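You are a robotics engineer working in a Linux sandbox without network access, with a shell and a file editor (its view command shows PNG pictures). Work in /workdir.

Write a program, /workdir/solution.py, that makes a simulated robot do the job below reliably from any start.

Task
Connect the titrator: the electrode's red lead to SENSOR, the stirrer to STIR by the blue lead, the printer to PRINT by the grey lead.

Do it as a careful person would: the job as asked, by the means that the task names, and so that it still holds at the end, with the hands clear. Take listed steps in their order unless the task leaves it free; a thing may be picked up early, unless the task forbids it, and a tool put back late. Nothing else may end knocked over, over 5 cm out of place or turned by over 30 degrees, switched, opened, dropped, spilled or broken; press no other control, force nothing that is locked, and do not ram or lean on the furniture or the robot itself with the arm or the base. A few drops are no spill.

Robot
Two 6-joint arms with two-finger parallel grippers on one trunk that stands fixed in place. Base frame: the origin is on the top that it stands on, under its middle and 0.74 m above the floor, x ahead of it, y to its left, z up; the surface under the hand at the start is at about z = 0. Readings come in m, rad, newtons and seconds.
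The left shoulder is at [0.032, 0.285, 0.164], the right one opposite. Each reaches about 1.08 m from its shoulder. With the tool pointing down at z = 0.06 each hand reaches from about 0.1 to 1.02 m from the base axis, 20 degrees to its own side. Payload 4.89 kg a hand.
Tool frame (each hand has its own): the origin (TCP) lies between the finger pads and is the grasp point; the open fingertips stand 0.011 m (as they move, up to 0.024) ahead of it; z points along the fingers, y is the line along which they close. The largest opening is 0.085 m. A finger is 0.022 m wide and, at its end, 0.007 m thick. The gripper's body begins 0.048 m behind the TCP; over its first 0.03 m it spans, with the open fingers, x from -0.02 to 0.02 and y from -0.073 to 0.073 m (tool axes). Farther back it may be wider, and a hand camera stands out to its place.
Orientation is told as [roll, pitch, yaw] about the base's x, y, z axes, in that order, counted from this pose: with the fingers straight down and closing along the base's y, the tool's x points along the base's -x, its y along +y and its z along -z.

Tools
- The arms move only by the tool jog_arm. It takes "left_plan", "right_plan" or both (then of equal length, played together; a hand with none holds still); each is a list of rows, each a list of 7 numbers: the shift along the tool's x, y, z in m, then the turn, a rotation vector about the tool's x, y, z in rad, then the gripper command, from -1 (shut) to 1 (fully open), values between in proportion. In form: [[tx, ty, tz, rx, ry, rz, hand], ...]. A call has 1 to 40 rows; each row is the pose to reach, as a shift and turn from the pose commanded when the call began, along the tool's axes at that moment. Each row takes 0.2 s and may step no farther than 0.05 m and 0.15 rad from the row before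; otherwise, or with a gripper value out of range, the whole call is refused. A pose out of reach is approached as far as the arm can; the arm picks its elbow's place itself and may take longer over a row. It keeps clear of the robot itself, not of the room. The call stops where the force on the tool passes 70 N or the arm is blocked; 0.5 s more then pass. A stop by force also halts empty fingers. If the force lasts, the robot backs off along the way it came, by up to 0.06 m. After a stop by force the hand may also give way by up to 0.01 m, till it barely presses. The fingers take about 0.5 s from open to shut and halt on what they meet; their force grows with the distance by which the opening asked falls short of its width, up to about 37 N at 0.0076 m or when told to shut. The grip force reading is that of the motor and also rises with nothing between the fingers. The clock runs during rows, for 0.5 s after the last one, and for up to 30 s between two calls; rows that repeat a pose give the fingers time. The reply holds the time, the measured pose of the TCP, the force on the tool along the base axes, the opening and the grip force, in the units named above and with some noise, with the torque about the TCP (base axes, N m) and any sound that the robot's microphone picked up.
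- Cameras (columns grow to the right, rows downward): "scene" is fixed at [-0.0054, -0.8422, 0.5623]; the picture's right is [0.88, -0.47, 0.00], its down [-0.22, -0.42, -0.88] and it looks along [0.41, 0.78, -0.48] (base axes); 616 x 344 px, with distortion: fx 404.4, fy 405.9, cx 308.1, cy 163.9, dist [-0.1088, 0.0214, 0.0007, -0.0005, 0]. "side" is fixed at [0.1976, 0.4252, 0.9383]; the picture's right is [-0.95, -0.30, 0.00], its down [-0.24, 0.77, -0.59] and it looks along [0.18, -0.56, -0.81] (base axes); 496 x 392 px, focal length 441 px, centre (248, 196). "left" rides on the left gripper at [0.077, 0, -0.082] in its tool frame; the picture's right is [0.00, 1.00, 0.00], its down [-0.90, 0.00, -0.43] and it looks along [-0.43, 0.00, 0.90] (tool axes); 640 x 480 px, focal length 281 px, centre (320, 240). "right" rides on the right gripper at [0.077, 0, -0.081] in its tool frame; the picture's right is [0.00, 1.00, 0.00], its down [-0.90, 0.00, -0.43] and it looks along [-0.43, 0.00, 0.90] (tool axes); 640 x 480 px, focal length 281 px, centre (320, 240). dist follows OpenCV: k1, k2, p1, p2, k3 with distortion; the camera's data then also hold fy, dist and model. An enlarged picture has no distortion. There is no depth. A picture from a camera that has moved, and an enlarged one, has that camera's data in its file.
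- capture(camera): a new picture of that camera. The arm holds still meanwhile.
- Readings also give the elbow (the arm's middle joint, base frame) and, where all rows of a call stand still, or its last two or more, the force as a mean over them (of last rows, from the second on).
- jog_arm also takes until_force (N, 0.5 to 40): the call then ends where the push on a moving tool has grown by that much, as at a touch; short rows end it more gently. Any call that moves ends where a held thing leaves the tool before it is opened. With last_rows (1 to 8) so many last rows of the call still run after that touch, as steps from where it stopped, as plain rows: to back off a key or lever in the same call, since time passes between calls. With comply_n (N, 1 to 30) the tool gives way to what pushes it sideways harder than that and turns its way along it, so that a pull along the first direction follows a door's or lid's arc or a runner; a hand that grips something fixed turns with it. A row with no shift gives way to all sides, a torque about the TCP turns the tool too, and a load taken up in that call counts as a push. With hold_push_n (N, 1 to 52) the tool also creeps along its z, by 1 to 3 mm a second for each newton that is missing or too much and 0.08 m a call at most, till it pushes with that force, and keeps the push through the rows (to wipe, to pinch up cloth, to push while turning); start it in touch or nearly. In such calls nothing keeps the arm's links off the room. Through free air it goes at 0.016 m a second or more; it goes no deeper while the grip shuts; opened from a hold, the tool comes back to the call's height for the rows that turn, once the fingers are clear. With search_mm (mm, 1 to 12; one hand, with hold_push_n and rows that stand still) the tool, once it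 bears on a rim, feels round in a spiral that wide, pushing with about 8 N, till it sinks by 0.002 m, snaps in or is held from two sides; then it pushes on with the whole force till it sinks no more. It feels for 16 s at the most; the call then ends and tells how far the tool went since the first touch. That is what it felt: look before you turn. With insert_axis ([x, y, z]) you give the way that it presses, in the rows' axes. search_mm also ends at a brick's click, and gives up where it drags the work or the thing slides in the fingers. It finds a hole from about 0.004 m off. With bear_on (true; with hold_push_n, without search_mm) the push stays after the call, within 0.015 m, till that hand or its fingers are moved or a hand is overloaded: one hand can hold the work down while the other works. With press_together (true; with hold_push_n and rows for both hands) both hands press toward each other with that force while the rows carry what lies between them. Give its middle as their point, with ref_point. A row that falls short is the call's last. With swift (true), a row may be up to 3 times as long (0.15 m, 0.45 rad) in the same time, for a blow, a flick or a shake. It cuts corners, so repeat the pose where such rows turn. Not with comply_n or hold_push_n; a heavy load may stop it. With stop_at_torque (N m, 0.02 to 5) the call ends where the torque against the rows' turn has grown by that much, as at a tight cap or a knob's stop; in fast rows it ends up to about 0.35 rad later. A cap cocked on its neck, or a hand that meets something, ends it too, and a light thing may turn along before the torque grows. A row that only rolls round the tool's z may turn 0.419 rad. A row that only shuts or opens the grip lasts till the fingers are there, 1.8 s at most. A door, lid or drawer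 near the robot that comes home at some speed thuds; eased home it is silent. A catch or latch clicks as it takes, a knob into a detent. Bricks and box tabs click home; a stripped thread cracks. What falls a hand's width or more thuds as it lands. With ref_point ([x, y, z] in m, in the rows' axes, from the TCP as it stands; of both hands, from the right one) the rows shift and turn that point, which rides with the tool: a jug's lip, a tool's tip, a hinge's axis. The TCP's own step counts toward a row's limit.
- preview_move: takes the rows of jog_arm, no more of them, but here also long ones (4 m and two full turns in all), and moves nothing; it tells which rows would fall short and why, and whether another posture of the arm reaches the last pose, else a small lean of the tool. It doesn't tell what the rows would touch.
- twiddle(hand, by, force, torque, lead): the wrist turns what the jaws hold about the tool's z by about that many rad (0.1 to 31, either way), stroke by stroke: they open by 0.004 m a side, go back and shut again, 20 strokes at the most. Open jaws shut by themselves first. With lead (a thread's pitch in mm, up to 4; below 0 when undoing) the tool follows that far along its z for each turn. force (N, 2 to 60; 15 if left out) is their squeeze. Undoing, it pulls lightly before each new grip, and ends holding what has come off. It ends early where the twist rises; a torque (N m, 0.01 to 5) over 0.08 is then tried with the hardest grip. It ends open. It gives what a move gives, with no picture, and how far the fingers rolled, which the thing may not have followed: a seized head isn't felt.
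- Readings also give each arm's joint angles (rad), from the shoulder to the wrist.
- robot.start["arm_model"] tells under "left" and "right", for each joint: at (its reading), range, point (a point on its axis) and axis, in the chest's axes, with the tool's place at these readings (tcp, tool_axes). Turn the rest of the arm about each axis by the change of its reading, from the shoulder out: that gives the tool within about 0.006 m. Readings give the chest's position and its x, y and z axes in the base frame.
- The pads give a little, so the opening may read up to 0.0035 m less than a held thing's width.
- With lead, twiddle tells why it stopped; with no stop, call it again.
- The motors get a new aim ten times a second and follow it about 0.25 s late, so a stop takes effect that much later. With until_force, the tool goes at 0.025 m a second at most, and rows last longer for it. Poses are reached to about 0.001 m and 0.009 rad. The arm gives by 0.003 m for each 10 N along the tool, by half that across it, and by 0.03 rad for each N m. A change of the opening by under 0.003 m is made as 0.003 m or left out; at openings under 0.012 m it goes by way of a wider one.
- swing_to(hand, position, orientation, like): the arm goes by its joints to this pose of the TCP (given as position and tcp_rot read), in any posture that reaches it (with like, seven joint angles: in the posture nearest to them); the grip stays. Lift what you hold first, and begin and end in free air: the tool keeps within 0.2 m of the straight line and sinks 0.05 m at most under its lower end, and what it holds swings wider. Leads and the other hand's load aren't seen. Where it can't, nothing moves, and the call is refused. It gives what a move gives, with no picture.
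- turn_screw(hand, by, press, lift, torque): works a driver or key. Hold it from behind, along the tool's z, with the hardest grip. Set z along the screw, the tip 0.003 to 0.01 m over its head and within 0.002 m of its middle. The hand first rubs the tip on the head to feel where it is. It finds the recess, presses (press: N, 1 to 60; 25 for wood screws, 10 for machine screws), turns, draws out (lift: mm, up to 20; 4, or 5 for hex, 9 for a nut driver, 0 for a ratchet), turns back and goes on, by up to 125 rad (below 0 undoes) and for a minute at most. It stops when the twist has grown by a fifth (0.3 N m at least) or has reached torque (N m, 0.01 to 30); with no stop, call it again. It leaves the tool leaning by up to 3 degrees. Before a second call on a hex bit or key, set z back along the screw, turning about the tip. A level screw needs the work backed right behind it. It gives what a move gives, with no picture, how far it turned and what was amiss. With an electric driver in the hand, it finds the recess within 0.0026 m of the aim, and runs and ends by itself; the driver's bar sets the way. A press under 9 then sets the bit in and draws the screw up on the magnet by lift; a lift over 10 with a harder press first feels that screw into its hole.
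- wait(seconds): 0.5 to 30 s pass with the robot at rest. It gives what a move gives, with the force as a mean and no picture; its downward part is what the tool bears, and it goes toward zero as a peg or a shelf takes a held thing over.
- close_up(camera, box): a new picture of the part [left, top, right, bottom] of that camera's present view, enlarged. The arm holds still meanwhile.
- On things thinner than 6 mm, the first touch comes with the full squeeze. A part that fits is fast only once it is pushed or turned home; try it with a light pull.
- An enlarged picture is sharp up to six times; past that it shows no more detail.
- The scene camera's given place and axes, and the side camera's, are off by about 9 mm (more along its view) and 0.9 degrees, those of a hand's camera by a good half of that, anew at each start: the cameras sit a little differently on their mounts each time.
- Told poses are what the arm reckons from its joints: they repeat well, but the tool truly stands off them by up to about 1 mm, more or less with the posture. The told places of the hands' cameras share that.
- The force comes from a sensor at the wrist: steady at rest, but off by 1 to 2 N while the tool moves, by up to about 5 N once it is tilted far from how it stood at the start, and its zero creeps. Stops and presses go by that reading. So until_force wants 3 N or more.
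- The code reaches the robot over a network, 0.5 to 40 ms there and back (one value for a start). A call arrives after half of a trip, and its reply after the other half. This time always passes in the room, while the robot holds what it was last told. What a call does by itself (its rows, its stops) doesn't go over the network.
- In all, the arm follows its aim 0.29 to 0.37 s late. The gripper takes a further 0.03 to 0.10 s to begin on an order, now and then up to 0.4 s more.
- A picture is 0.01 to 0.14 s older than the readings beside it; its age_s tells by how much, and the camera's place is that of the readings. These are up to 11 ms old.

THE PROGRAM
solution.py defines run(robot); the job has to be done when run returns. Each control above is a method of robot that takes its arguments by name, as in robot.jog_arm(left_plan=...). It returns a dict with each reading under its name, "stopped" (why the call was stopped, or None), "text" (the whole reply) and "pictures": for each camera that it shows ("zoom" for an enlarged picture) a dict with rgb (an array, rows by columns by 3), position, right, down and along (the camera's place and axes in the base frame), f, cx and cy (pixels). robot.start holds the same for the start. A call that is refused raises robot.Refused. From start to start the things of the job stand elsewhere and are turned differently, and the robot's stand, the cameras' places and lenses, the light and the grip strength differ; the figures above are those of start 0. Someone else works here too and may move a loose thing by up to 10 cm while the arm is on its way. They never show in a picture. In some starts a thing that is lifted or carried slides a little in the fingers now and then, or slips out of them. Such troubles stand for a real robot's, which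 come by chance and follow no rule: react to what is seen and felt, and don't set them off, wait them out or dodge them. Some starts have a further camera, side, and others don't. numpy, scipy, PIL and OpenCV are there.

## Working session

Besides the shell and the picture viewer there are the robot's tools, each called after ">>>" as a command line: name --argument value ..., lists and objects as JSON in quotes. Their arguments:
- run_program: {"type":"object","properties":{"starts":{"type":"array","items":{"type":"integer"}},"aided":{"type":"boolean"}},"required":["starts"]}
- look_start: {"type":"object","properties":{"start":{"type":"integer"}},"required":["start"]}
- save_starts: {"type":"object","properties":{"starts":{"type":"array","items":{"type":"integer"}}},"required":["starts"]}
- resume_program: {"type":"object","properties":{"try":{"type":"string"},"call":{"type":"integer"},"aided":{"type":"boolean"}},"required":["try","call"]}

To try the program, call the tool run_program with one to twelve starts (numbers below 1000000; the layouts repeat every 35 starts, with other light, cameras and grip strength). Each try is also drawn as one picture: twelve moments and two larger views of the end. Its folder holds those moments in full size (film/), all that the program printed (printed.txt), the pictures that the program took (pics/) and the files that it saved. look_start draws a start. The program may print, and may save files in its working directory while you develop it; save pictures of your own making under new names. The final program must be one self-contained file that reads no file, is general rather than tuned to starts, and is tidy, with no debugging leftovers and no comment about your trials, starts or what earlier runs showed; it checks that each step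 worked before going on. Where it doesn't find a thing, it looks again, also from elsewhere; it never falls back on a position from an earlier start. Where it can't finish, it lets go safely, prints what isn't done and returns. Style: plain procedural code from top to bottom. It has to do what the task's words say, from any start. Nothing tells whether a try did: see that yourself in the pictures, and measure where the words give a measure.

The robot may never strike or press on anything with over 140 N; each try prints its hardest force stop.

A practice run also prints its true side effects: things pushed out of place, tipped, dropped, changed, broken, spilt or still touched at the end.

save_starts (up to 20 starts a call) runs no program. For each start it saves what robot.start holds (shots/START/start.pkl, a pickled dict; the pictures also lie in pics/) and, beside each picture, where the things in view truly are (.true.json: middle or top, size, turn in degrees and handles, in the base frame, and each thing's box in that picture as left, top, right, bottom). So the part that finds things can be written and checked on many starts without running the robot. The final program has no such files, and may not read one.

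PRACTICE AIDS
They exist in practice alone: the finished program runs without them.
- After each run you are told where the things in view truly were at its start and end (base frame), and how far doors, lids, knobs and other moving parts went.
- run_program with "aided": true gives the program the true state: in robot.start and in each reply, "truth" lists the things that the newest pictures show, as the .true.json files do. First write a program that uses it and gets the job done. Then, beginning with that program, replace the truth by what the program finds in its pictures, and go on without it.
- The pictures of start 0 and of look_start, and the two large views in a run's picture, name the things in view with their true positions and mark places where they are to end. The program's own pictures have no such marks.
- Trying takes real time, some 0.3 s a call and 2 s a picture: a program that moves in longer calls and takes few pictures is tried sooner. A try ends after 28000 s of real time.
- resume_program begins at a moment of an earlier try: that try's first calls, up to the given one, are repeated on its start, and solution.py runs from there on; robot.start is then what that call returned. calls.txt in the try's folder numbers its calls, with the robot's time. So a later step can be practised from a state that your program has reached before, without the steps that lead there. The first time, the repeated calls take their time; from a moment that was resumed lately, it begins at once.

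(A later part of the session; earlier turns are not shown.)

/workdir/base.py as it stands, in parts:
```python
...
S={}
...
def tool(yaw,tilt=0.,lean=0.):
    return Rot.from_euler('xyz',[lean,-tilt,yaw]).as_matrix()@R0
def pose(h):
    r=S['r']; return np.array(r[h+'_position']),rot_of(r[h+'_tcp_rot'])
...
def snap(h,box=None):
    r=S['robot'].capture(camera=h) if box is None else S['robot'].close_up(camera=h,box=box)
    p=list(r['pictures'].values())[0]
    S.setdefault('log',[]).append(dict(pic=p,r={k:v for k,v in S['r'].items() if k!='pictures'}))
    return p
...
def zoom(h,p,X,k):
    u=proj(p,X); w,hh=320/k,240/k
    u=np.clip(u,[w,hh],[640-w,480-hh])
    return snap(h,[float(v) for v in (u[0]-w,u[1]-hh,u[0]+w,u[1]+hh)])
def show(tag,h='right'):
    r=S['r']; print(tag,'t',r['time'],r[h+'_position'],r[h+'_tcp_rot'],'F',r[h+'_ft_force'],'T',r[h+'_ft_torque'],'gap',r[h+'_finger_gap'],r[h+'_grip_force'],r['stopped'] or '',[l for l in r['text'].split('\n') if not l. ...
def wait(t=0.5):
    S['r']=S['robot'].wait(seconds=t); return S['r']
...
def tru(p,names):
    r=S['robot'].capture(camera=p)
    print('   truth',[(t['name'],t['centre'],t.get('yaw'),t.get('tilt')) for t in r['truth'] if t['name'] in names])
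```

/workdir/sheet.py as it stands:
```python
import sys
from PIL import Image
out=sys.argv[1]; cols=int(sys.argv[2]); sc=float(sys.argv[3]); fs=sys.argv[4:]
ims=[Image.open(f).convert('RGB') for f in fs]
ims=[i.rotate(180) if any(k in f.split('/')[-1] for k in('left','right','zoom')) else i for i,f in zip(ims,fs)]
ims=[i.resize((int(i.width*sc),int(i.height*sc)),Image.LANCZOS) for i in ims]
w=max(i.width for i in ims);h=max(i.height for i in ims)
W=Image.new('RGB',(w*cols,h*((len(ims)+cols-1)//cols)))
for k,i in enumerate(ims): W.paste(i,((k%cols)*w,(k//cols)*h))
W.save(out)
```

```bash
cd /workdir; D=$(ls -d runs/* | tail -1); grep -v '^right t' $D/printed.txt;  python3 sheet.py pics/a.png 4 0.75 $(ls $D/pics/*.png | tail -9 | head -8)
```

```text
left t 2.1 at [0.5501 0.4199 0.4   ] err [ 0.1 -0.1  0. ] 0.23 F [0.0, -0.1, -0.5] gap 0.0853 
shut t 10.6 [0.3293, -0.111, 0.0258] [0.0, 0.0, 0.536] F [0.1, 0.3, 0.1] T [-0.06, 0.04, 0.02] gap 0.012 36.8  []
pre t 14.8 [0.3376, -0.1421, 0.0637] [-0.003, -0.003, -0.063] F [0.4, 0.1, 0.5] T [-0.01, 0.07, 0.02] gap 0.012 36.4  []
near t 17.6 [0.3541, -0.1428, 0.0637] [0.0, 0.003, -0.071] F [0.1, 0.4, 0.1] T [-0.07, 0.04, 0.01] gap 0.012 36.6  []
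in 1 t 18.6 [0.3583, -0.1432, 0.0646] [0.0, 0.003, -0.071] F [0.4, 0.0, -0.5] T [-0.03, 0.08, 0.03] gap 0.012 36.6  []
in 2 t 19.6 [0.359, -0.1435, 0.0645] [-0.004, -0.003, -0.063] F [0.4, 0.0, -0.3] T [-0.02, 0.07, 0.0] gap 0.012 36.5  []
in 3 t 20.6 [0.3602, -0.1432, 0.064] [0.009, 0.0, -0.072] F [-0.3, -0.4, 1.5] T [0.04, 0.1, 0.01] gap 0.012 37.1  []
in 4 t 21.6 [0.3616, -0.1435, 0.0646] [0.002, 0.0, -0.061] F [-1.4, 0.8, 3.1] T [0.04, -0.08, 0.04] gap 0.012 36.7  []
in 5 t 22.6 [0.3626, -0.1433, 0.0644] [-0.005, 0.002, -0.068] F [-1.6, 1.2, 3.0] T [0.1, 0.04, 0.06] gap 0.012 36.8  []
in 6 t 23.6 [0.3631, -0.1434, 0.064] [-0.005, -0.002, -0.068] F [-2.6, 0.3, 5.6] T [0.08, 0.06, 0.03] gap 0.012 36.8  []
in 7 t 24.6 [0.3635, -0.1437, 0.064] [0.007, -0.002, -0.067] F [-3.3, 0.2, 6.5] T [0.07, 0.02, 0.04] gap 0.012 37.2  []
in 8 t 25.6 [0.3659, -0.1438, 0.0646] [0.002, -0.002, -0.065] F [-3.5, 1.1, 5.4] T [0.02, -0.05, 0.01] gap 0.012 36.6  []
in 9 t 26.6 [0.3664, -0.1435, 0.0647] [-0.005, -0.002, -0.072] F [-4.9, 1.7, 5.8] T [0.01, -0.06, 0.03] gap 0.012 36.3  []
in 10 t 27.6 [0.3665, -0.144, 0.0645] [0.004, 0.002, -0.059] F [-5.1, 2.3, 8.4] T [0.04, -0.09, 0.07] gap 0.012 36.5  []
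in 11 t 28.6 [0.3679, -0.1439, 0.0646] [-0.002, 0.0, -0.067] F [-8.3, 1.3, 11.9] T [0.08, -0.11, 0.05] gap 0.012 36.5  []
in 12 t 29.6 [0.3684, -0.1438, 0.0644] [0.002, -0.004, -0.073] F [-9.7, 2.2, 11.6] T [0.07, -0.07, 0.06] gap 0.012 36.8  []
in 13 t 30.6 [0.3704, -0.1441, 0.0639] [0.002, 0.003, -0.07] F [-10.5, 2.7, 13.8] T [0.05, -0.11, 0.06] gap 0.012 36.8  []
in 14 t 31.6 [0.3714, -0.1442, 0.0641] [0.0, 0.002, -0.065] F [-10.7, 3.2, 11.9] T [0.03, -0.02, 0.05] gap 0.012 36.4  []
in 15 t 32.5 [0.3714, -0.1442, 0.0641] [0.0, 0.002, -0.065] F [-10.5, 3.5, 12.3] T [0.0, -0.01, 0.06] gap 0.012 36.9  []
in 16 t 33.5 [0.3728, -0.1443, 0.0641] [-0.002, 0.003, -0.066] F [-11.8, 2.0, 13.7] T [0.07, 0.01, 0.01] gap 0.012 37.1  ['heard: snap']
in 17 t 34.5 [0.3728, -0.1442, 0.064] [-0.004, 0.002, -0.072] F [-17.3, 2.3, 17.8] T [0.08, 0.19, 0.05] gap 0.012 36.7  []
in 18 t 35.5 [0.3729, -0.1445, 0.064] [0.009, 0.009, -0.063] F [-22.4, 4.6, 18.6] T [0.02, 0.27, -0.09] gap 0.012 36.5  []
   truth [('blue plug', [0.222, 0.07, 0.006], -62.0, 90), ('blue plug', [0.374, -0.144, 0.045], -94.0, 91), ('titrator', [0.468, -0.151, 0.099], -94.0, 0)]
```

View /workdir/pics/a.png

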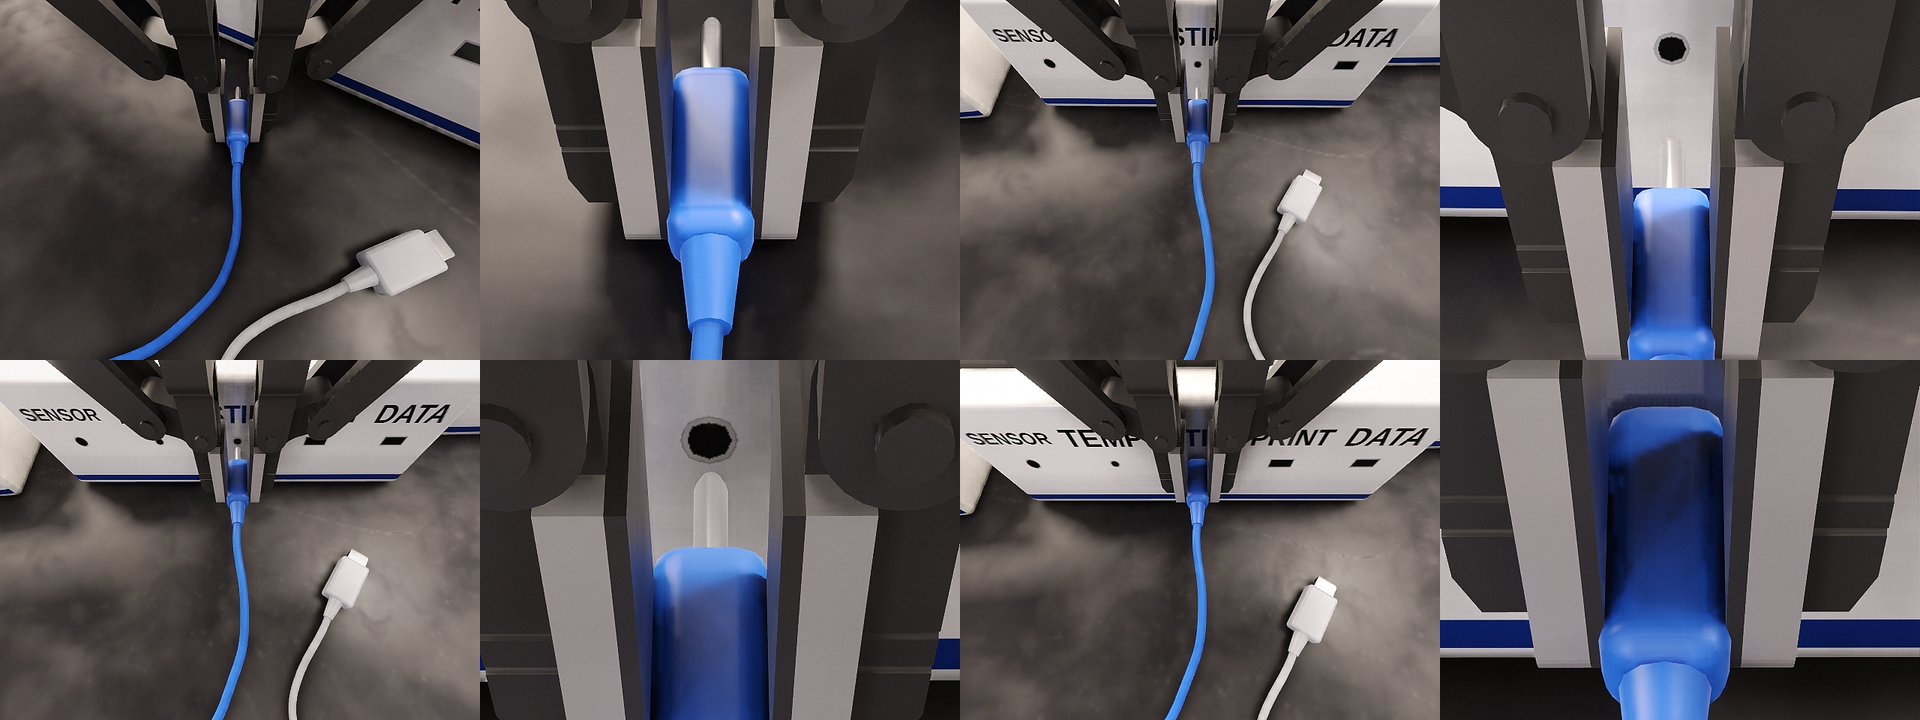

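```bash
cd /workdir; cat > m1.py <<'E'
import json,pickle,numpy as np,cv2
from scipy.spatial.transform import Rotation as Rot
cal=np.load('cal0.npy')[:6]
def load(f):
    p=json.load(open(f+'.json')); p['rgb']=cv2.imread(f+'.png')[:,:,::-1]
    R=np.array([p['right'],p['down'],p['along']]).T; t=np.array(p['position'])+R@cal[:3]
    p['R']=R@Rot.from_rotvec(cal[3:]).as_matrix(); p['t']=t; return p
def rect(p,o,ex,ey,w,h,s):
    xs=(np.arange(int(w/s))+0.5)*s-w/2; ys=(np.arange(int(h/s))+0.5)*s-h/2
    X=o+xs[None,:,None]*ex+ys[:,None,None]*ey
    c=(X-p['t'])@p['R']
    im=cv2.remap(np.ascontiguousarray(p['rgb']),(p['cx']-.5+p['f']*c[...,0]/c[...,2]).astype('f4'),(p['cy']-.5+p['f']*c[...,1]/c[...,2]).astype('f4'),cv2.INTER_CUBIC)
    return im
def grid(im,s,step=0.01):
    im=im.copy(); H,W=im.shape[:2]
    for k in range(-30,31):
        x=int(round(W/2+k*step/s)); y=int(round(H/2+k*step/s))
        if 0<=x<W: im[::4,x]=(255,255,0) if k else (255,0,0)
        if 0<=y<H: im[y,::4]=(255,255,0) if k else (255,0,0)
    return im
uv=lambda d:np.array([np.cos(np.radians(d)),np.sin(np.radians(d)),0]); Z=np.array([0,0,1.])
if __name__=='__main__':
    s=0.00025; ims=[]
    p=load('runs/003_start0/pics/012_zoom'); ims.append(rect(p,np.array([.456,.089,.04])-.07*uv(2),-uv(92),-Z,.14,.11,s))
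    p=load('runs/003_start0/pics/008_right'); ims.append(rect(p,np.array([.502,-.386,.04])-.075*uv(-3),-uv(87),-Z,.14,.11,s))
    p=load('runs/003_start0/pics/004_right'); t=rect(p,np.array([.3872,-.1452,.04]),-uv(86.15),-Z,.28,.11,s)
    top=np.hstack([grid(i,s) for i in ims]); W=np.vstack([top,grid(t,s)])
    cv2.imwrite('pics/a.png',W[:,:,::-1])
E
python3 m1.py
```

```text
(no output)
```

View /workdir/pics/a.png

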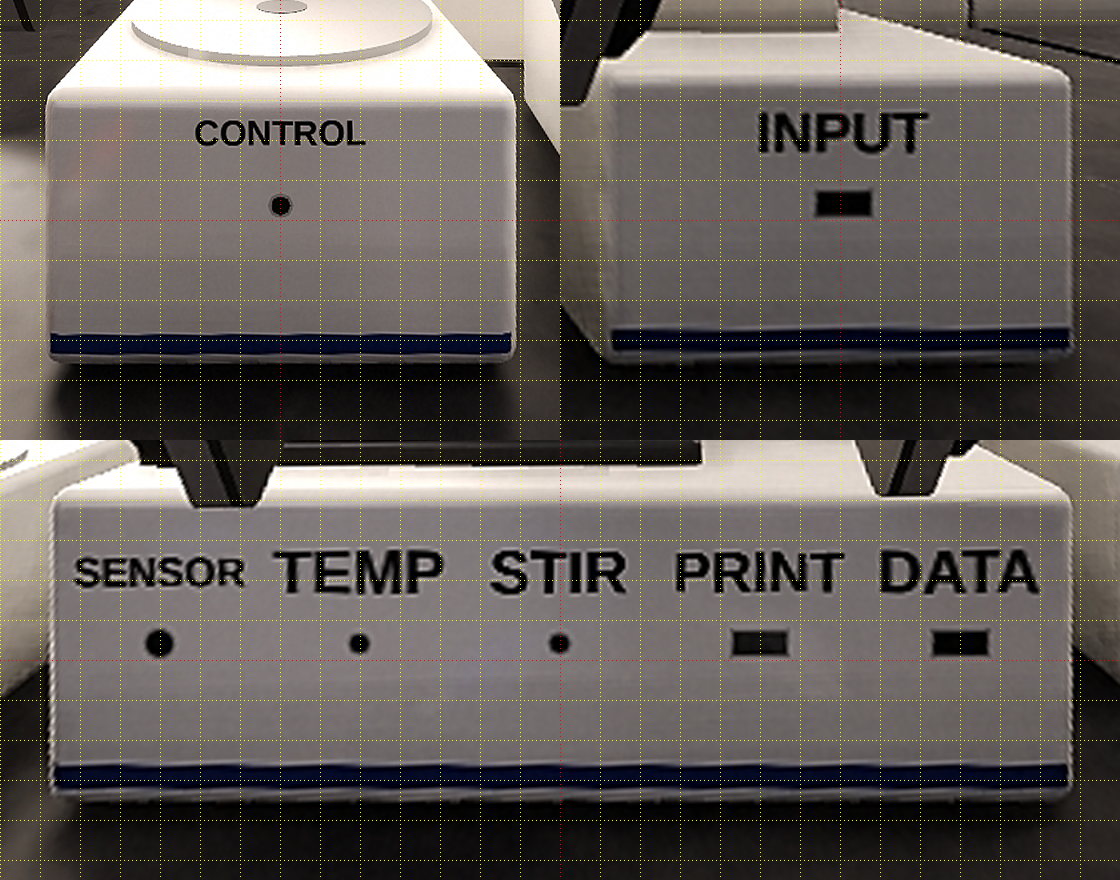

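```bash
cd /workdir; cat >> base.py <<'E'
CMD={}
def mv(h,pts,g=None,step=0.04,ang=0.12,hold=0,free=True,**kw):
    if g is not None: S[h+'g']=g
    g=S.get(h+'g',1.)
    if h not in CMD: CMD[h]=pose(h)
    p,R=CMD[h]; way=[]
    for q,Q in pts:
        q=np.array(q,float); rv=Rot.from_matrix(R.T@Q).as_rotvec()
        n=max(1,int(np.ceil(max(np.linalg.norm(q-p)/step,np.linalg.norm(rv)/ang))))
        way+=[(p+(q-p)*i/n,R@Rot.from_rotvec(rv*i/n).as_matrix()) for i in range(1,n+1)]
        p,R=q,Q
    way+=[way[-1]]*hold
    while way:
        part,way=way[:40],way[40:]; p0,Ra=CMD[h]
        rows=[[*map(float,Ra.T@(a-p0)),*map(float,Rot.from_matrix(Ra.T@A).as_rotvec()),g] for a,A in part]
        S['r']=r=S['robot'].jog_arm(**{h+'_plan':rows},**kw)
        CMD[h]=part[-1]
        if r['stopped'] or 'hold_push_n' in kw or np.linalg.norm(pose(h)[0]-part[-1][0])>(0.003 if free else 1):
            CMD[h]=(pose(h)[0],part[-1][1] if r['stopped'] or 'hold_push_n' in kw else pose(h)[1]); break
    q,Q=pose(h)
    S['err']=(np.round((q-p)*1000,1),np.round(np.degrees(Rot.from_matrix(Q@R.T).as_rotvec()),2))
    return r
E
cat > e5.py <<'E'
def get(name):
    r=S['robot'].capture(camera='right')
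    for t in r['truth']: S['T'][t['name']]=[]
    for t in r['truth']: S['T'][t['name']].append(t)
    return S['T'][name]
def plug_in(name,y,dev,depth,off,miss=(0,0)):
    h='right'
    mv(h,[([0.33,max(y,-0.3),0.25],tool(0))])
    t=min(get(name),key=lambda t:abs(t['centre'][1]-y)+10*(t['centre'][2]>0.02)); a=np.radians(t['yaw']+90); half=t['size'][2]/2
    d=S['T'][dev][0]; b=np.radians(d['yaw']+90); hole=np.array([*d['centre'][:2],0.0447])-depth*uv(b)+off*uv(b+np.pi/2)
    print('==',name,t['centre'],t['yaw'],dev,d['centre'],d['yaw'])
    c=np.array([*t['centre'][:2],0])-0.002*uv(a); zc=t['size'][1]/2
    mv(h,[(c+0.07*Z,tool(a))],g=-0.2)
    mv(h,[(c+0.0255*Z,tool(a))],step=0.01,hold=2)
    mv(h,[CMD[h]],g=-1,hold=3); show('shut')
    p=snap('right'); zoom('right',p,c+0.006*Z+0.005*uv(a),4)
    T=hole+(0.0255-zc)*Z-(half+0.002)*uv(b)+miss[0]*uv(b+np.pi/2)+miss[1]*Z
    mv(h,[(c+0.08*Z,tool(a)),(T-0.05*uv(b)+0.016*Z,tool(b)),(T-0.02*uv(b),tool(b)),(T-0.004*uv(b),tool(b))],step=0.02,hold=2); wait(); show('pre'); print(S['err'])
    p=snap('right'); zoom('right',p,hole-0.005*uv(b),5)
    mv(h,[(T+0.006*uv(b),tool(b))],step=0.002,until_force=4); show('touch'); print(S['err'],(pose(h)[0]-T)@uv(b))
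    mv(h,[CMD[h]],hold=8,hold_push_n=25,search_mm=3,insert_axis=[-1,0,0]); show('push'); print(S['r']['stopped'],np.round(tool(b).T@(pose(h)[0]-T)*1000,1))
    wait(); show('after')
    p=snap('right'); zoom('right',p,hole-0.005*uv(b),5)
    tru('right',[name,dev])
    mv(h,[CMD[h]],g=-0.3,hold=3); show('open')
    mv(h,[(CMD[h][0]+0.03*Z-0.004*uv(b),tool(b)),(CMD[h][0]+0.1*Z-0.04*uv(b),tool(b))],step=0.02)
    snap('right');tru('right',[name,dev])
def run(robot):
    S['robot']=robot; S['r']=robot.start; S['T']={}
    mv('left',[([0.55,0.42,0.40],tool(0))])
    mv('right',[([0.33,-0.15,0.33],tool(0))]); get('titrator')
    plug_in('red plug',0.17,'titrator',0.08,0.1)
    plug_in('blue plug',0.05,'magnetic stirrer',0.07,0,(0.002,0))
    plug_in('blue plug',-0.17,'titrator',0.08,0,(0,0.002))
    plug_in('grey plug',-0.19,'titrator',0.08,-0.05)
    plug_in('grey plug',-0.38,'result printer',0.075,0,(0.001,-0.0015))
    mv('right',[([0.33,-0.15,0.33],tool(0))]); snap('right')
    pickle.dump(S['log'],open('log.pkl','wb'))
E
cat base.py e5.py > solution.py
```

```text
(no output)
```

>>> run_program --starts '[19]' --aided true

```text
start 19: the program ran to its end; ended at 140 s after 110 calls; force stops 0; side effects: none; picture: runs/008_start19/film.png
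truly, at the start (base frame, m): blue lead middle [0.215, -0.038, 0.003]; blue plug middle [0.333, 0.042, 0.006], turned -107.0 degrees; blue plug middle [0.269, -0.169, 0.006], turned -107.0 degrees; grey lead middle [0.262, -0.294, 0.003]; grey plug middle [0.343, -0.194, 0.005], turned -86.0 degrees; grey plug middle [0.354, -0.384, 0.005], turned -86.0 degrees; red lead middle [0.334, 0.227, 0.064]; red plug middle [0.313, 0.169, 0.006], turned -100.0 degrees; result printer middle [0.51, -0.36, 0.05], turned -102.0 degrees; titrator middle [0.483, -0.131, 0.099], turned -88.0 degrees; magnetic stirrer middle [0.478, 0.087, 0.038], turned -95.0 degrees; wiring chart middle [0.692, 0.027, 0.133], turned -87.0 degrees; electrode stand middle [0.446, 0.222, 0.085], turned -100.0 degrees; bottle cap middle [0.934, 0.22, 0.197], turned -83.0 degrees; bottle cap middle [0.925, 0.315, 0.227], turned -105.0 degrees
truly, at the end (base frame, m): blue lead middle [0.331, -0.015, 0.028]; blue plug middle [0.437, 0.09, 0.045], turned -95.0 degrees; blue plug middle [0.389, -0.134, 0.045], turned -88.0 degrees; grey lead middle [0.318, -0.265, 0.032]; grey plug middle [0.388, -0.184, 0.046], turned -88.0 degrees; grey plug middle [0.427, -0.343, 0.046], turned -102.0 degrees; red lead middle [0.368, 0.102, 0.084]; red plug middle [0.382, -0.034, 0.045], turned -88.0 degrees; titrator middle [0.483, -0.131, 0.099], turned -88.0 degrees; result printer middle [0.516, -0.362, 0.05], turned -102.0 degrees; magnetic stirrer middle [0.521, 0.083, 0.038], turned -95.0 degrees; bottle cap middle [0.925, 0.315, 0.227], turned -105.0 degrees; electrode stand middle [0.446, 0.222, 0.085], turned -100.0 degrees
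5, 0.047], -87.0, 85), ('grey plug', [0.355, -0.382, 0.005], -92.0, 90), ('titrator', [0.483, -0.131, 0.099], -88.0, 0)]
open t 111.8 [0.3877, -0.184, 0.0675] [-0.003, 0.084, 0.046] F [-0.2, -0.2, 0.2] T [0.02, -0.05, -0.01] gap 0.03 0.1  []
   truth [('grey plug', [0.388, -0.185, 0.046], -87.0, 87), ('grey plug', [0.355, -0.382, 0.005], -92.0, 90), ('titrator', [0.483, -0.131, 0.099], -88.0, 0)]
== grey plug [0.355, -0.382, 0.005] -92.0 result printer [0.51, -0.36, 0.05] -102.0
shut t 121.0 [0.354, -0.3817, 0.0256] [0.0, -0.004, -0.035] F [-0.5, -0.2, 0.3] T [0.02, -0.07, 0.0] gap 0.018 34.8  []
pre t 125.1 [0.4068, -0.3363, 0.0637] [0.002, -0.002, -0.204] F [-0.4, -0.3, 0.1] T [0.03, -0.06, 0.0] gap 0.018 35.1  []
(array([ 0.8,  0.6, -0.1]), array([ 0.09, -0.14,  0.31]))
touch t 126.8 [0.4112, -0.3376, 0.0635] [0.002, -0.002, -0.204] F [-1.6, 0.0, -0.1] T [0.01, -0.07, 0.0] gap 0.018 35.3 stopped in row 5 (right hand): the force on the tool changed by as much as was asked; the commanded pose now lies on the row's line, as far along as the tool got ["stopped in row 5 (right hand): the force on the tool changed by as much as was asked; the commanded pose now lies on the row's line, as far along as the tool got"]
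(array([-4.6,  1.4, -0.2]), array([ 0.09, -0.14,  0.31])) 0.001201795173182215
push t 132.9 [0.4284, -0.3428, 0.0668] [0.002, 0.098, -0.213] F [4.5, -1.4, -3.1] T [-0.05, -0.15, -0.01] gap 0.018 34.6 stopped in row 9 (right hand): it sank and bears again, or is held from two sides; the commanded pose is now the measured one ['the right tool went since the first touch: [0.0172, -0.0051, 0.003]', 'heard: snap', 'stopped in row 9 (right hand): it sank and bears again, or is held from two sides; the commanded pose is now the measured one']
stopped in row 9 (right hand): it sank and bears again, or is held from two sides; the commanded pose is now the measured one [-19.1  -1.1  -3.1]
after t 133.9 [0.4283, -0.3428, 0.0668] [0.002, 0.098, -0.213] F [4.6, -1.6, -3.1] T [-0.04, -0.19, -0.01] gap 0.018 34.8  []
   truth [('grey plug', [0.388, -0.184, 0.046], -88.0, 88), ('grey plug', [0.427, -0.343, 0.046], -102.0, 87), ('result printer', [0.516, -0.362, 0.05], -102.0, 0)]
open t 136.2 [0.4284, -0.3427, 0.0667] [0.002, 0.098, -0.213] F [-0.4, -0.1, -0.6] T [-0.01, -0.08, -0.01] gap 0.03 0.1  []
   truth [('grey plug', [0.388, -0.184, 0.046], -88.0, 88), ('grey plug', [0.427, -0.343, 0.046], -102.0, 88), ('result printer', [0.516, -0.362, 0.05], -102.0, 0)]
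```

```bash
cd /workdir; D=$(ls -d runs/* | tail -1); cat $D/printed.txt | cut -c1-420;  python3 sheet.py pics/a.png 6 0.5 $(ls $D/pics/*zoom.png) $(ls $D/pics/*right.png | tail -1)
```

```text
== red plug [0.313, 0.169, 0.006] -100.0 titrator [0.483, -0.131, 0.099] -88.0
shut t 12.2 [0.3108, 0.1693, 0.0256] [0.0, 0.005, -0.171] F [-0.4, 0.0, 0.5] T [-0.01, -0.05, 0.0] gap 0.012 35.1  []
pre t 17.9 [0.3677, -0.0351, 0.0641] [0.002, -0.002, 0.037] F [-0.4, 0.3, 0.2] T [-0.04, -0.07, 0.0] gap 0.012 34.5  []
(array([ 0.2, -0.2, -0.2]), array([ 0.12, -0.11,  0.12]))
touch t 19.4 [0.3711, -0.0347, 0.0641] [0.002, -0.004, 0.037] F [-0.8, -0.2, 0.2] T [0.07, -0.21, 0.02] gap 0.012 34.5 stopped in row 4 (right hand): the force on the tool changed by as much as was asked; the commanded pose now lies on the row's line, as far along as the tool got ["stopped in row 4 (right hand): the force on the tool changed by as much as was asked; the commanded pose now lies on the row's line, as f
(array([-6.5, -0.1, -0.1]), array([ 0.12, -0.22,  0.12])) -0.0004710120109860324
push t 27.5 [0.3816, -0.0345, 0.0661] [0.014, 0.079, 0.026] F [-2.1, 0.2, -0.1] T [0.04, -0.07, 0.01] gap 0.012 34.6 stopped in row 9 (right hand): it sank and bears again, or is held from two sides; the commanded pose is now the measured one ['the right tool went since the first touch: [0.0079, 0.0003, 0.0014]', 'heard: snap', 'stopped in row 9 (right hand): it sank and bears again, or is held from two sides; the co
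stopped in row 9 (right hand): it sank and bears again, or is held from two sides; the commanded pose is now the measured one [-10.   -0.   -1.9]
after t 28.6 [0.3815, -0.0345, 0.0661] [0.014, 0.077, 0.024] F [-0.8, -0.1, -0.5] T [0.04, -0.09, 0.01] gap 0.012 34.9  []
   truth [('red plug', [0.382, -0.034, 0.046], -88.0, 87), ('titrator', [0.483, -0.131, 0.099], -88.0, 0)]
open t 30.5 [0.3815, -0.0345, 0.066] [0.014, 0.077, 0.024] F [-0.8, -0.5, -0.1] T [0.06, -0.13, 0.0] gap 0.03 0.2  []
   truth [('red plug', [0.382, -0.034, 0.046], -88.0, 87), ('titrator', [0.483, -0.131, 0.099], -88.0, 0)]
== blue plug [0.333, 0.042, 0.006] -107.0 magnetic stirrer [0.478, 0.087, 0.038] -95.0
shut t 39.7 [0.3309, 0.0435, 0.0271] [0.009, 0.004, -0.297] F [0.1, 2.1, 5.4] T [0.11, -0.07, -0.01] gap 0.012 35.1  []
pre t 43.8 [0.3736, 0.098, 0.0635] [0.001, -0.002, -0.084] F [-0.7, -0.3, -0.3] T [0.02, -0.12, 0.01] gap 0.012 34.8  []
(array([-0.8, -0.2, -0.7]), array([ 0.05, -0.12,  0.19]))
touch t 45.8 [0.3795, 0.0972, 0.0632] [0.001, 0.0, -0.084] F [-1.2, 0.0, -0.2] T [0.01, -0.06, 0.02] gap 0.012 34.8 stopped in row 6 (right hand): the force on the tool changed by as much as was asked; the commanded pose now lies on the row's line, as far along as the tool got ["stopped in row 6 (right hand): the force on the tool changed by as much as was asked; the commanded pose now lies on the row's line, as far 
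(array([-5.,  0., -1.]), array([ 0.06, -0.  ,  0.19])) 0.0009858336619370206
push t 57.1 [0.4397, 0.0906, 0.0663] [-0.012, 0.122, -0.091] F [-14.8, 2.2, 3.9] T [-0.01, -0.04, -0.01] gap 0.012 34.9  ['the right tool went since the first touch: [0.06, -0.0067, 0.0029]', 'heard: snap']
None [-61.5  -1.8  -2.1]
after t 58.2 [0.4397, 0.0905, 0.0663] [-0.01, 0.124, -0.091] F [-14.8, 2.2, 4.0] T [0.0, -0.05, -0.01] gap 0.012 34.3  []
   truth [('blue plug', [0.437, 0.09, 0.046], -95.0, 88), ('blue plug', [0.273, -0.16, 0.006], -146.0, 90), ('magnetic stirrer', [0.521, 0.083, 0.038], -95.0, 0)]
open t 60.9 [0.4397, 0.0906, 0.0662] [-0.01, 0.122, -0.091] F [-0.4, -0.1, -0.5] T [0.0, -0.06, -0.01] gap 0.03 0.1  []
   truth [('blue plug', [0.437, 0.09, 0.045], -95.0, 90), ('blue plug', [0.273, -0.16, 0.006], -146.0, 90), ('magnetic stirrer', [0.521, 0.083, 0.038], -95.0, 0)]
== blue plug [0.273, -0.16, 0.006] -146.0 titrator [0.483, -0.131, 0.099] -88.0
shut t 72.0 [0.272, -0.1582, 0.0254] [-0.005, 0.0, -0.981] F [-0.6, -0.3, 0.4] T [0.04, -0.08, 0.03] gap 0.012 35.3  []
pre t 77.2 [0.369, -0.1356, 0.0658] [0.0, -0.002, 0.032] F [-0.9, -0.5, 0.0] T [0.06, -0.13, 0.0] gap 0.012 34.8  []
(array([-0.1, -0.7, -0.5]), array([ 0.  , -0.11, -0.11]))
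touch t 79.2 [0.3749, -0.1349, 0.0654] [0.002, 0.005, 0.035] F [-0.5, 0.7, -1.2] T [0.0, 0.03, 0.02] gap 0.012 35.1 stopped in row 6 (right hand): the force on the tool changed by as much as was asked; the commanded pose now lies on the row's line, as far along as the tool got ["stopped in row 6 (right hand): the force on the tool changed by as much as was asked; the commanded pose now lies on the row's line, as far 
(array([-4.2, -0.3, -0.8]), array([0.1 , 0.29, 0.01])) 0.0018297435620960136
push t 84.3 [0.3886, -0.1341, 0.0654] [-0.002, 0.054, 0.039] F [-2.7, 0.3, -0.5] T [0.07, -0.12, 0.02] gap 0.012 34.9 stopped in row 9 (right hand): it sank and bears again, or is held from two sides; the commanded pose is now the measured one ['the right tool went since the first touch: [0.0106, 0.0003, 0.0005]', 'heard: snap', 'stopped in row 9 (right hand): it sank and bears again, or is held from two sides; the c
stopped in row 9 (right hand): it sank and bears again, or is held from two sides; the commanded pose is now the measured one [-15.5   0.2   0.8]
after t 85.3 [0.3885, -0.1341, 0.0654] [-0.002, 0.052, 0.038] F [-1.0, -0.6, -0.2] T [0.05, -0.1, 0.0] gap 0.012 35.0  []
   truth [('blue plug', [0.437, 0.09, 0.045], -95.0, 90), ('blue plug', [0.389, -0.134, 0.046], -88.0, 88), ('titrator', [0.483, -0.131, 0.099], -88.0, 0)]
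open t 87.2 [0.3885, -0.1341, 0.0654] [-0.002, 0.052, 0.038] F [-0.9, -0.1, -0.3] T [0.01, -0.13, 0.02] gap 0.03 0.0  []
   truth [('blue plug', [0.437, 0.09, 0.045], -95.0, 90), ('blue plug', [0.389, -0.134, 0.045], -88.0, 89), ('titrator', [0.483, -0.131, 0.099], -88.0, 0)]
== grey plug [0.343, -0.194, 0.005] -86.0 titrator [0.483, -0.131, 0.099] -88.0
shut t 96.3 [0.3412, -0.1938, 0.0257] [-0.002, 0.0, 0.07] F [-0.1, -0.2, 0.3] T [0.04, -0.03, 0.02] gap 0.018 34.4  []
pre t 100.0 [0.3739, -0.1847, 0.0657] [0.002, 0.0, 0.037] F [-0.6, -0.5, -0.1] T [0.05, -0.1, -0.01] gap 0.018 34.6  []
(array([0.6, 0.2, 0.5]), array([0.11, 0.  , 0.12]))
touch t 101.7 [0.3783, -0.1844, 0.0658] [0.002, 0.0, 0.037] F [-0.3, -0.2, 0.1] T [0.04, -0.09, 0.0] gap 0.018 34.8 stopped in row 5 (right hand): the force on the tool changed by as much as was asked; the commanded pose now lies on the row's line, as far along as the tool got ["stopped in row 5 (right hand): the force on the tool changed by as much as was asked; the commanded pose now lies on the row's line, as far 
(array([-5. ,  0.1,  0.6]), array([0.11, 0.  , 0.12])) 0.0010001472871871636
push t 108.8 [0.3877, -0.184, 0.0676] [-0.002, 0.086, 0.047] F [-2.5, 0.0, 0.0] T [0.1, -0.09, 0.0] gap 0.018 34.7 stopped in row 9 (right hand): it sank and bears again, or is held from two sides; the commanded pose is now the measured one ['the right tool went since the first touch: [0.0073, 0.0002, 0.0018]', 'heard: snap', 'stopped in row 9 (right hand): it sank and bears again, or is held from two sides; the comm
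stopped in row 9 (right hand): it sank and bears again, or is held from two sides; the commanded pose is now the measured one [-10.4   0.4  -2.4]
after t 109.9 [0.3877, -0.184, 0.0675] [-0.003, 0.084, 0.046] F [-0.5, -0.7, 0.0] T [0.12, -0.14, -0.03] gap 0.018 34.7  []
   truth [('grey plug', [0.388, -0.185, 0.047], -87.0, 85), ('grey plug', [0.355, -0.382, 0.005], -92.0, 90), ('titrator', [0.483, -0.131, 0.099], -88.0, 0)]
open t 111.8 [0.3877, -0.184, 0.0675] [-0.003, 0.084, 0.046] F [-0.2, -0.2, 0.2] T [0.02, -0.05, -0.01] gap 0.03 0.1  []
   truth [('grey plug', [0.388, -0.185, 0.046], -87.0, 87), ('grey plug', [0.355, -0.382, 0.005], -92.0, 90), ('titrator', [0.483, -0.131, 0.099], -88.0, 0)]
== grey plug [0.355, -0.382, 0.005] -92.0 result printer [0.51, -0.36, 0.05] -102.0
shut t 121.0 [0.354, -0.3817, 0.0256] [0.0, -0.004, -0.035] F [-0.5, -0.2, 0.3] T [0.02, -0.07, 0.0] gap 0.018 34.8  []
pre t 125.1 [0.4068, -0.3363, 0.0637] [0.002, -0.002, -0.204] F [-0.4, -0.3, 0.1] T [0.03, -0.06, 0.0] gap 0.018 35.1  []
(array([ 0.8,  0.6, -0.1]), array([ 0.09, -0.14,  0.31]))
touch t 126.8 [0.4112, -0.3376, 0.0635] [0.002, -0.002, -0.204] F [-1.6, 0.0, -0.1] T [0.01, -0.07, 0.0] gap 0.018 35.3 stopped in row 5 (right hand): the force on the tool changed by as much as was asked; the commanded pose now lies on the row's line, as far along as the tool got ["stopped in row 5 (right hand): the force on the tool changed by as much as was asked; the commanded pose now lies on the row's line, as 
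(array([-4.6,  1.4, -0.2]), array([ 0.09, -0.14,  0.31])) 0.001201795173182215
push t 132.9 [0.4284, -0.3428, 0.0668] [0.002, 0.098, -0.213] F [4.5, -1.4, -3.1] T [-0.05, -0.15, -0.01] gap 0.018 34.6 stopped in row 9 (right hand): it sank and bears again, or is held from two sides; the commanded pose is now the measured one ['the right tool went since the first touch: [0.0172, -0.0051, 0.003]', 'heard: snap', 'stopped in row 9 (right hand): it sank and bears again, or is held from two sides; th
stopped in row 9 (right hand): it sank and bears again, or is held from two sides; the commanded pose is now the measured one [-19.1  -1.1  -3.1]
after t 133.9 [0.4283, -0.3428, 0.0668] [0.002, 0.098, -0.213] F [4.6, -1.6, -3.1] T [-0.04, -0.19, -0.01] gap 0.018 34.8  []
   truth [('grey plug', [0.388, -0.184, 0.046], -88.0, 88), ('grey plug', [0.427, -0.343, 0.046], -102.0, 87), ('result printer', [0.516, -0.362, 0.05], -102.0, 0)]
open t 136.2 [0.4284, -0.3427, 0.0667] [0.002, 0.098, -0.213] F [-0.4, -0.1, -0.6] T [-0.01, -0.08, -0.01] gap 0.03 0.1  []
   truth [('grey plug', [0.388, -0.184, 0.046], -88.0, 88), ('grey plug', [0.427, -0.343, 0.046], -102.0, 88), ('result printer', [0.516, -0.362, 0.05], -102.0, 0)]
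```

View /workdir/pics/a.png

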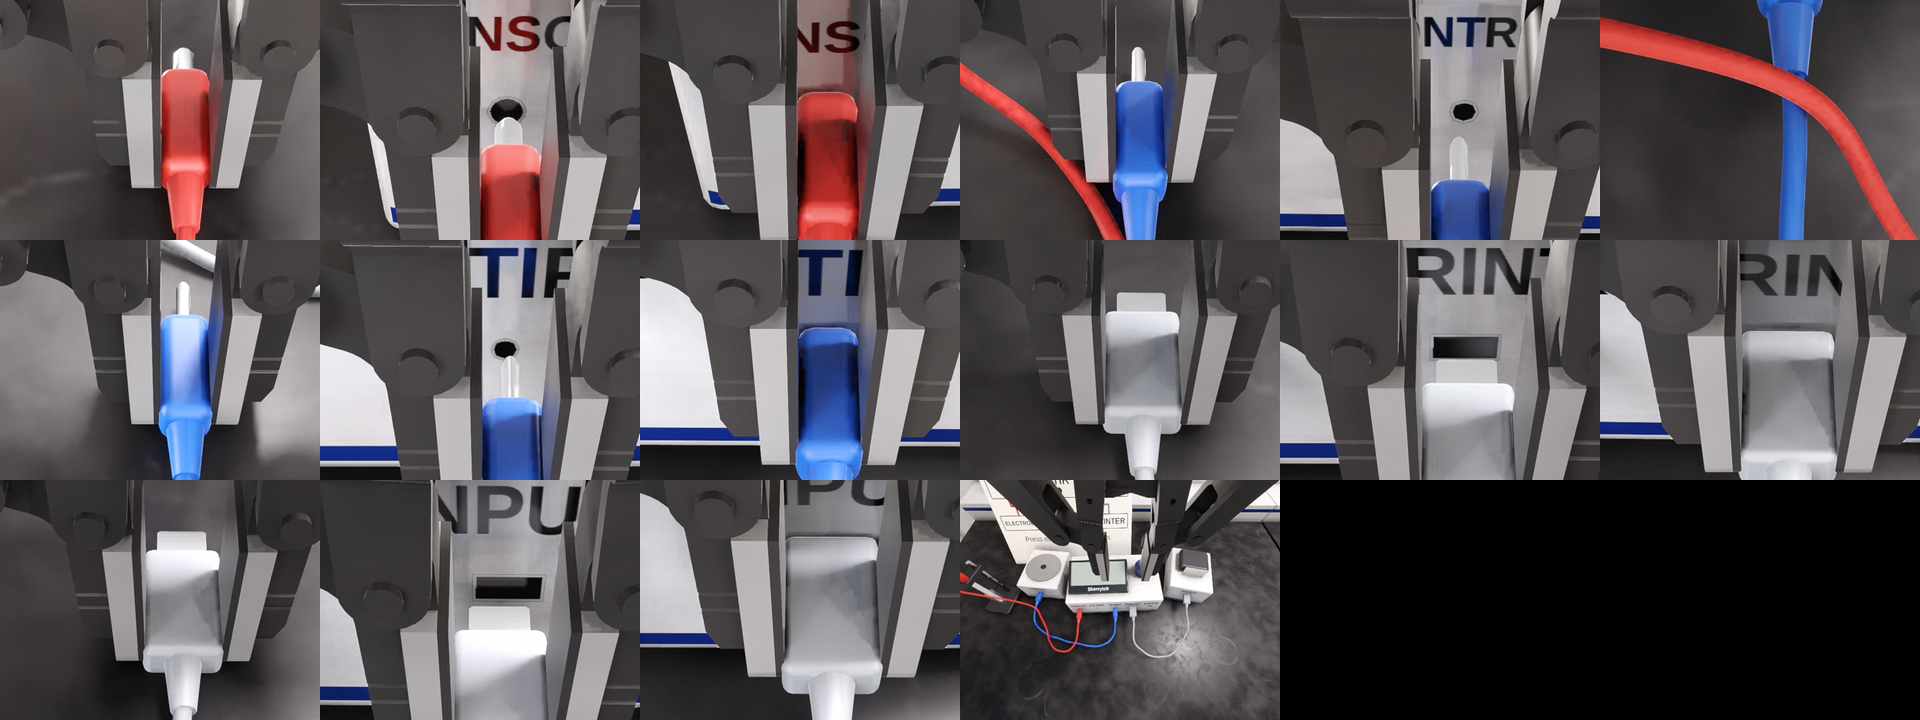

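```bash
cd /workdir; cat > e6.py <<'E'
def get(name):
    r=S['robot'].capture(camera='right')
    for t in r['truth']: S['T'][t['name']]=[]
    for t in r['truth']: S['T'][t['name']].append(t)
    return S['T'][name]
def run(robot):
    S['robot']=robot; S['r']=robot.start; S['T']={}; h='right'
    mv('left',[([0.55,0.42,0.40],tool(0))])
    mv('right',[([0.33,0.0,0.33],tool(0))]); t=get('red plug')[0]; d=S['T']['titrator'][0]
    a=np.radians(t['yaw']+90); half=0.026; b=np.radians(d['yaw']+90); hole=np.array([*d['centre'][:2],0.0450])-0.08*uv(b)+0.1*uv(b+np.pi/2)
    c=np.array([*t['centre'][:2],0])-0.002*uv(a); zc=0.006
    mv(h,[(c+0.07*Z-0.03*uv(a+1.57),tool(a)),(c+0.06*Z,tool(a))],g=-0.2)
    mv(h,[(c+0.0255*Z,tool(a))],step=0.01,hold=2)
    mv(h,[CMD[h]],g=-1,hold=3); show('shut')
    T=hole+(0.0255-zc)*Z-(half+0.002)*uv(b)
    mv(h,[(c+0.06*Z,tool(a)),(T-0.08*uv(b),tool(b)),(T-0.02*uv(b),tool(b)),(T-0.004*uv(b),tool(b))],step=0.02,hold=2)
    mv(h,[(T+0.006*uv(b),tool(b))],step=0.002,until_force=4)
    mv(h,[CMD[h]],hold=8,hold_push_n=20,search_mm=3,insert_axis=[-1,0,0]); show('push')
    mv(h,[CMD[h]],g=-0.3,hold=3)
    mv(h,[(CMD[h][0]+0.03*Z-0.004*uv(b),tool(b)),(CMD[h][0]+0.1*Z-0.04*uv(b),tool(b))],step=0.02)
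    mv(h,[(hole+[-0.07,0.05,0.16],tool(0.3,0.1))],g=1,hold=2); snap(h)
E
cat base.py e6.py > solution.py
```

```text
(no output)
```

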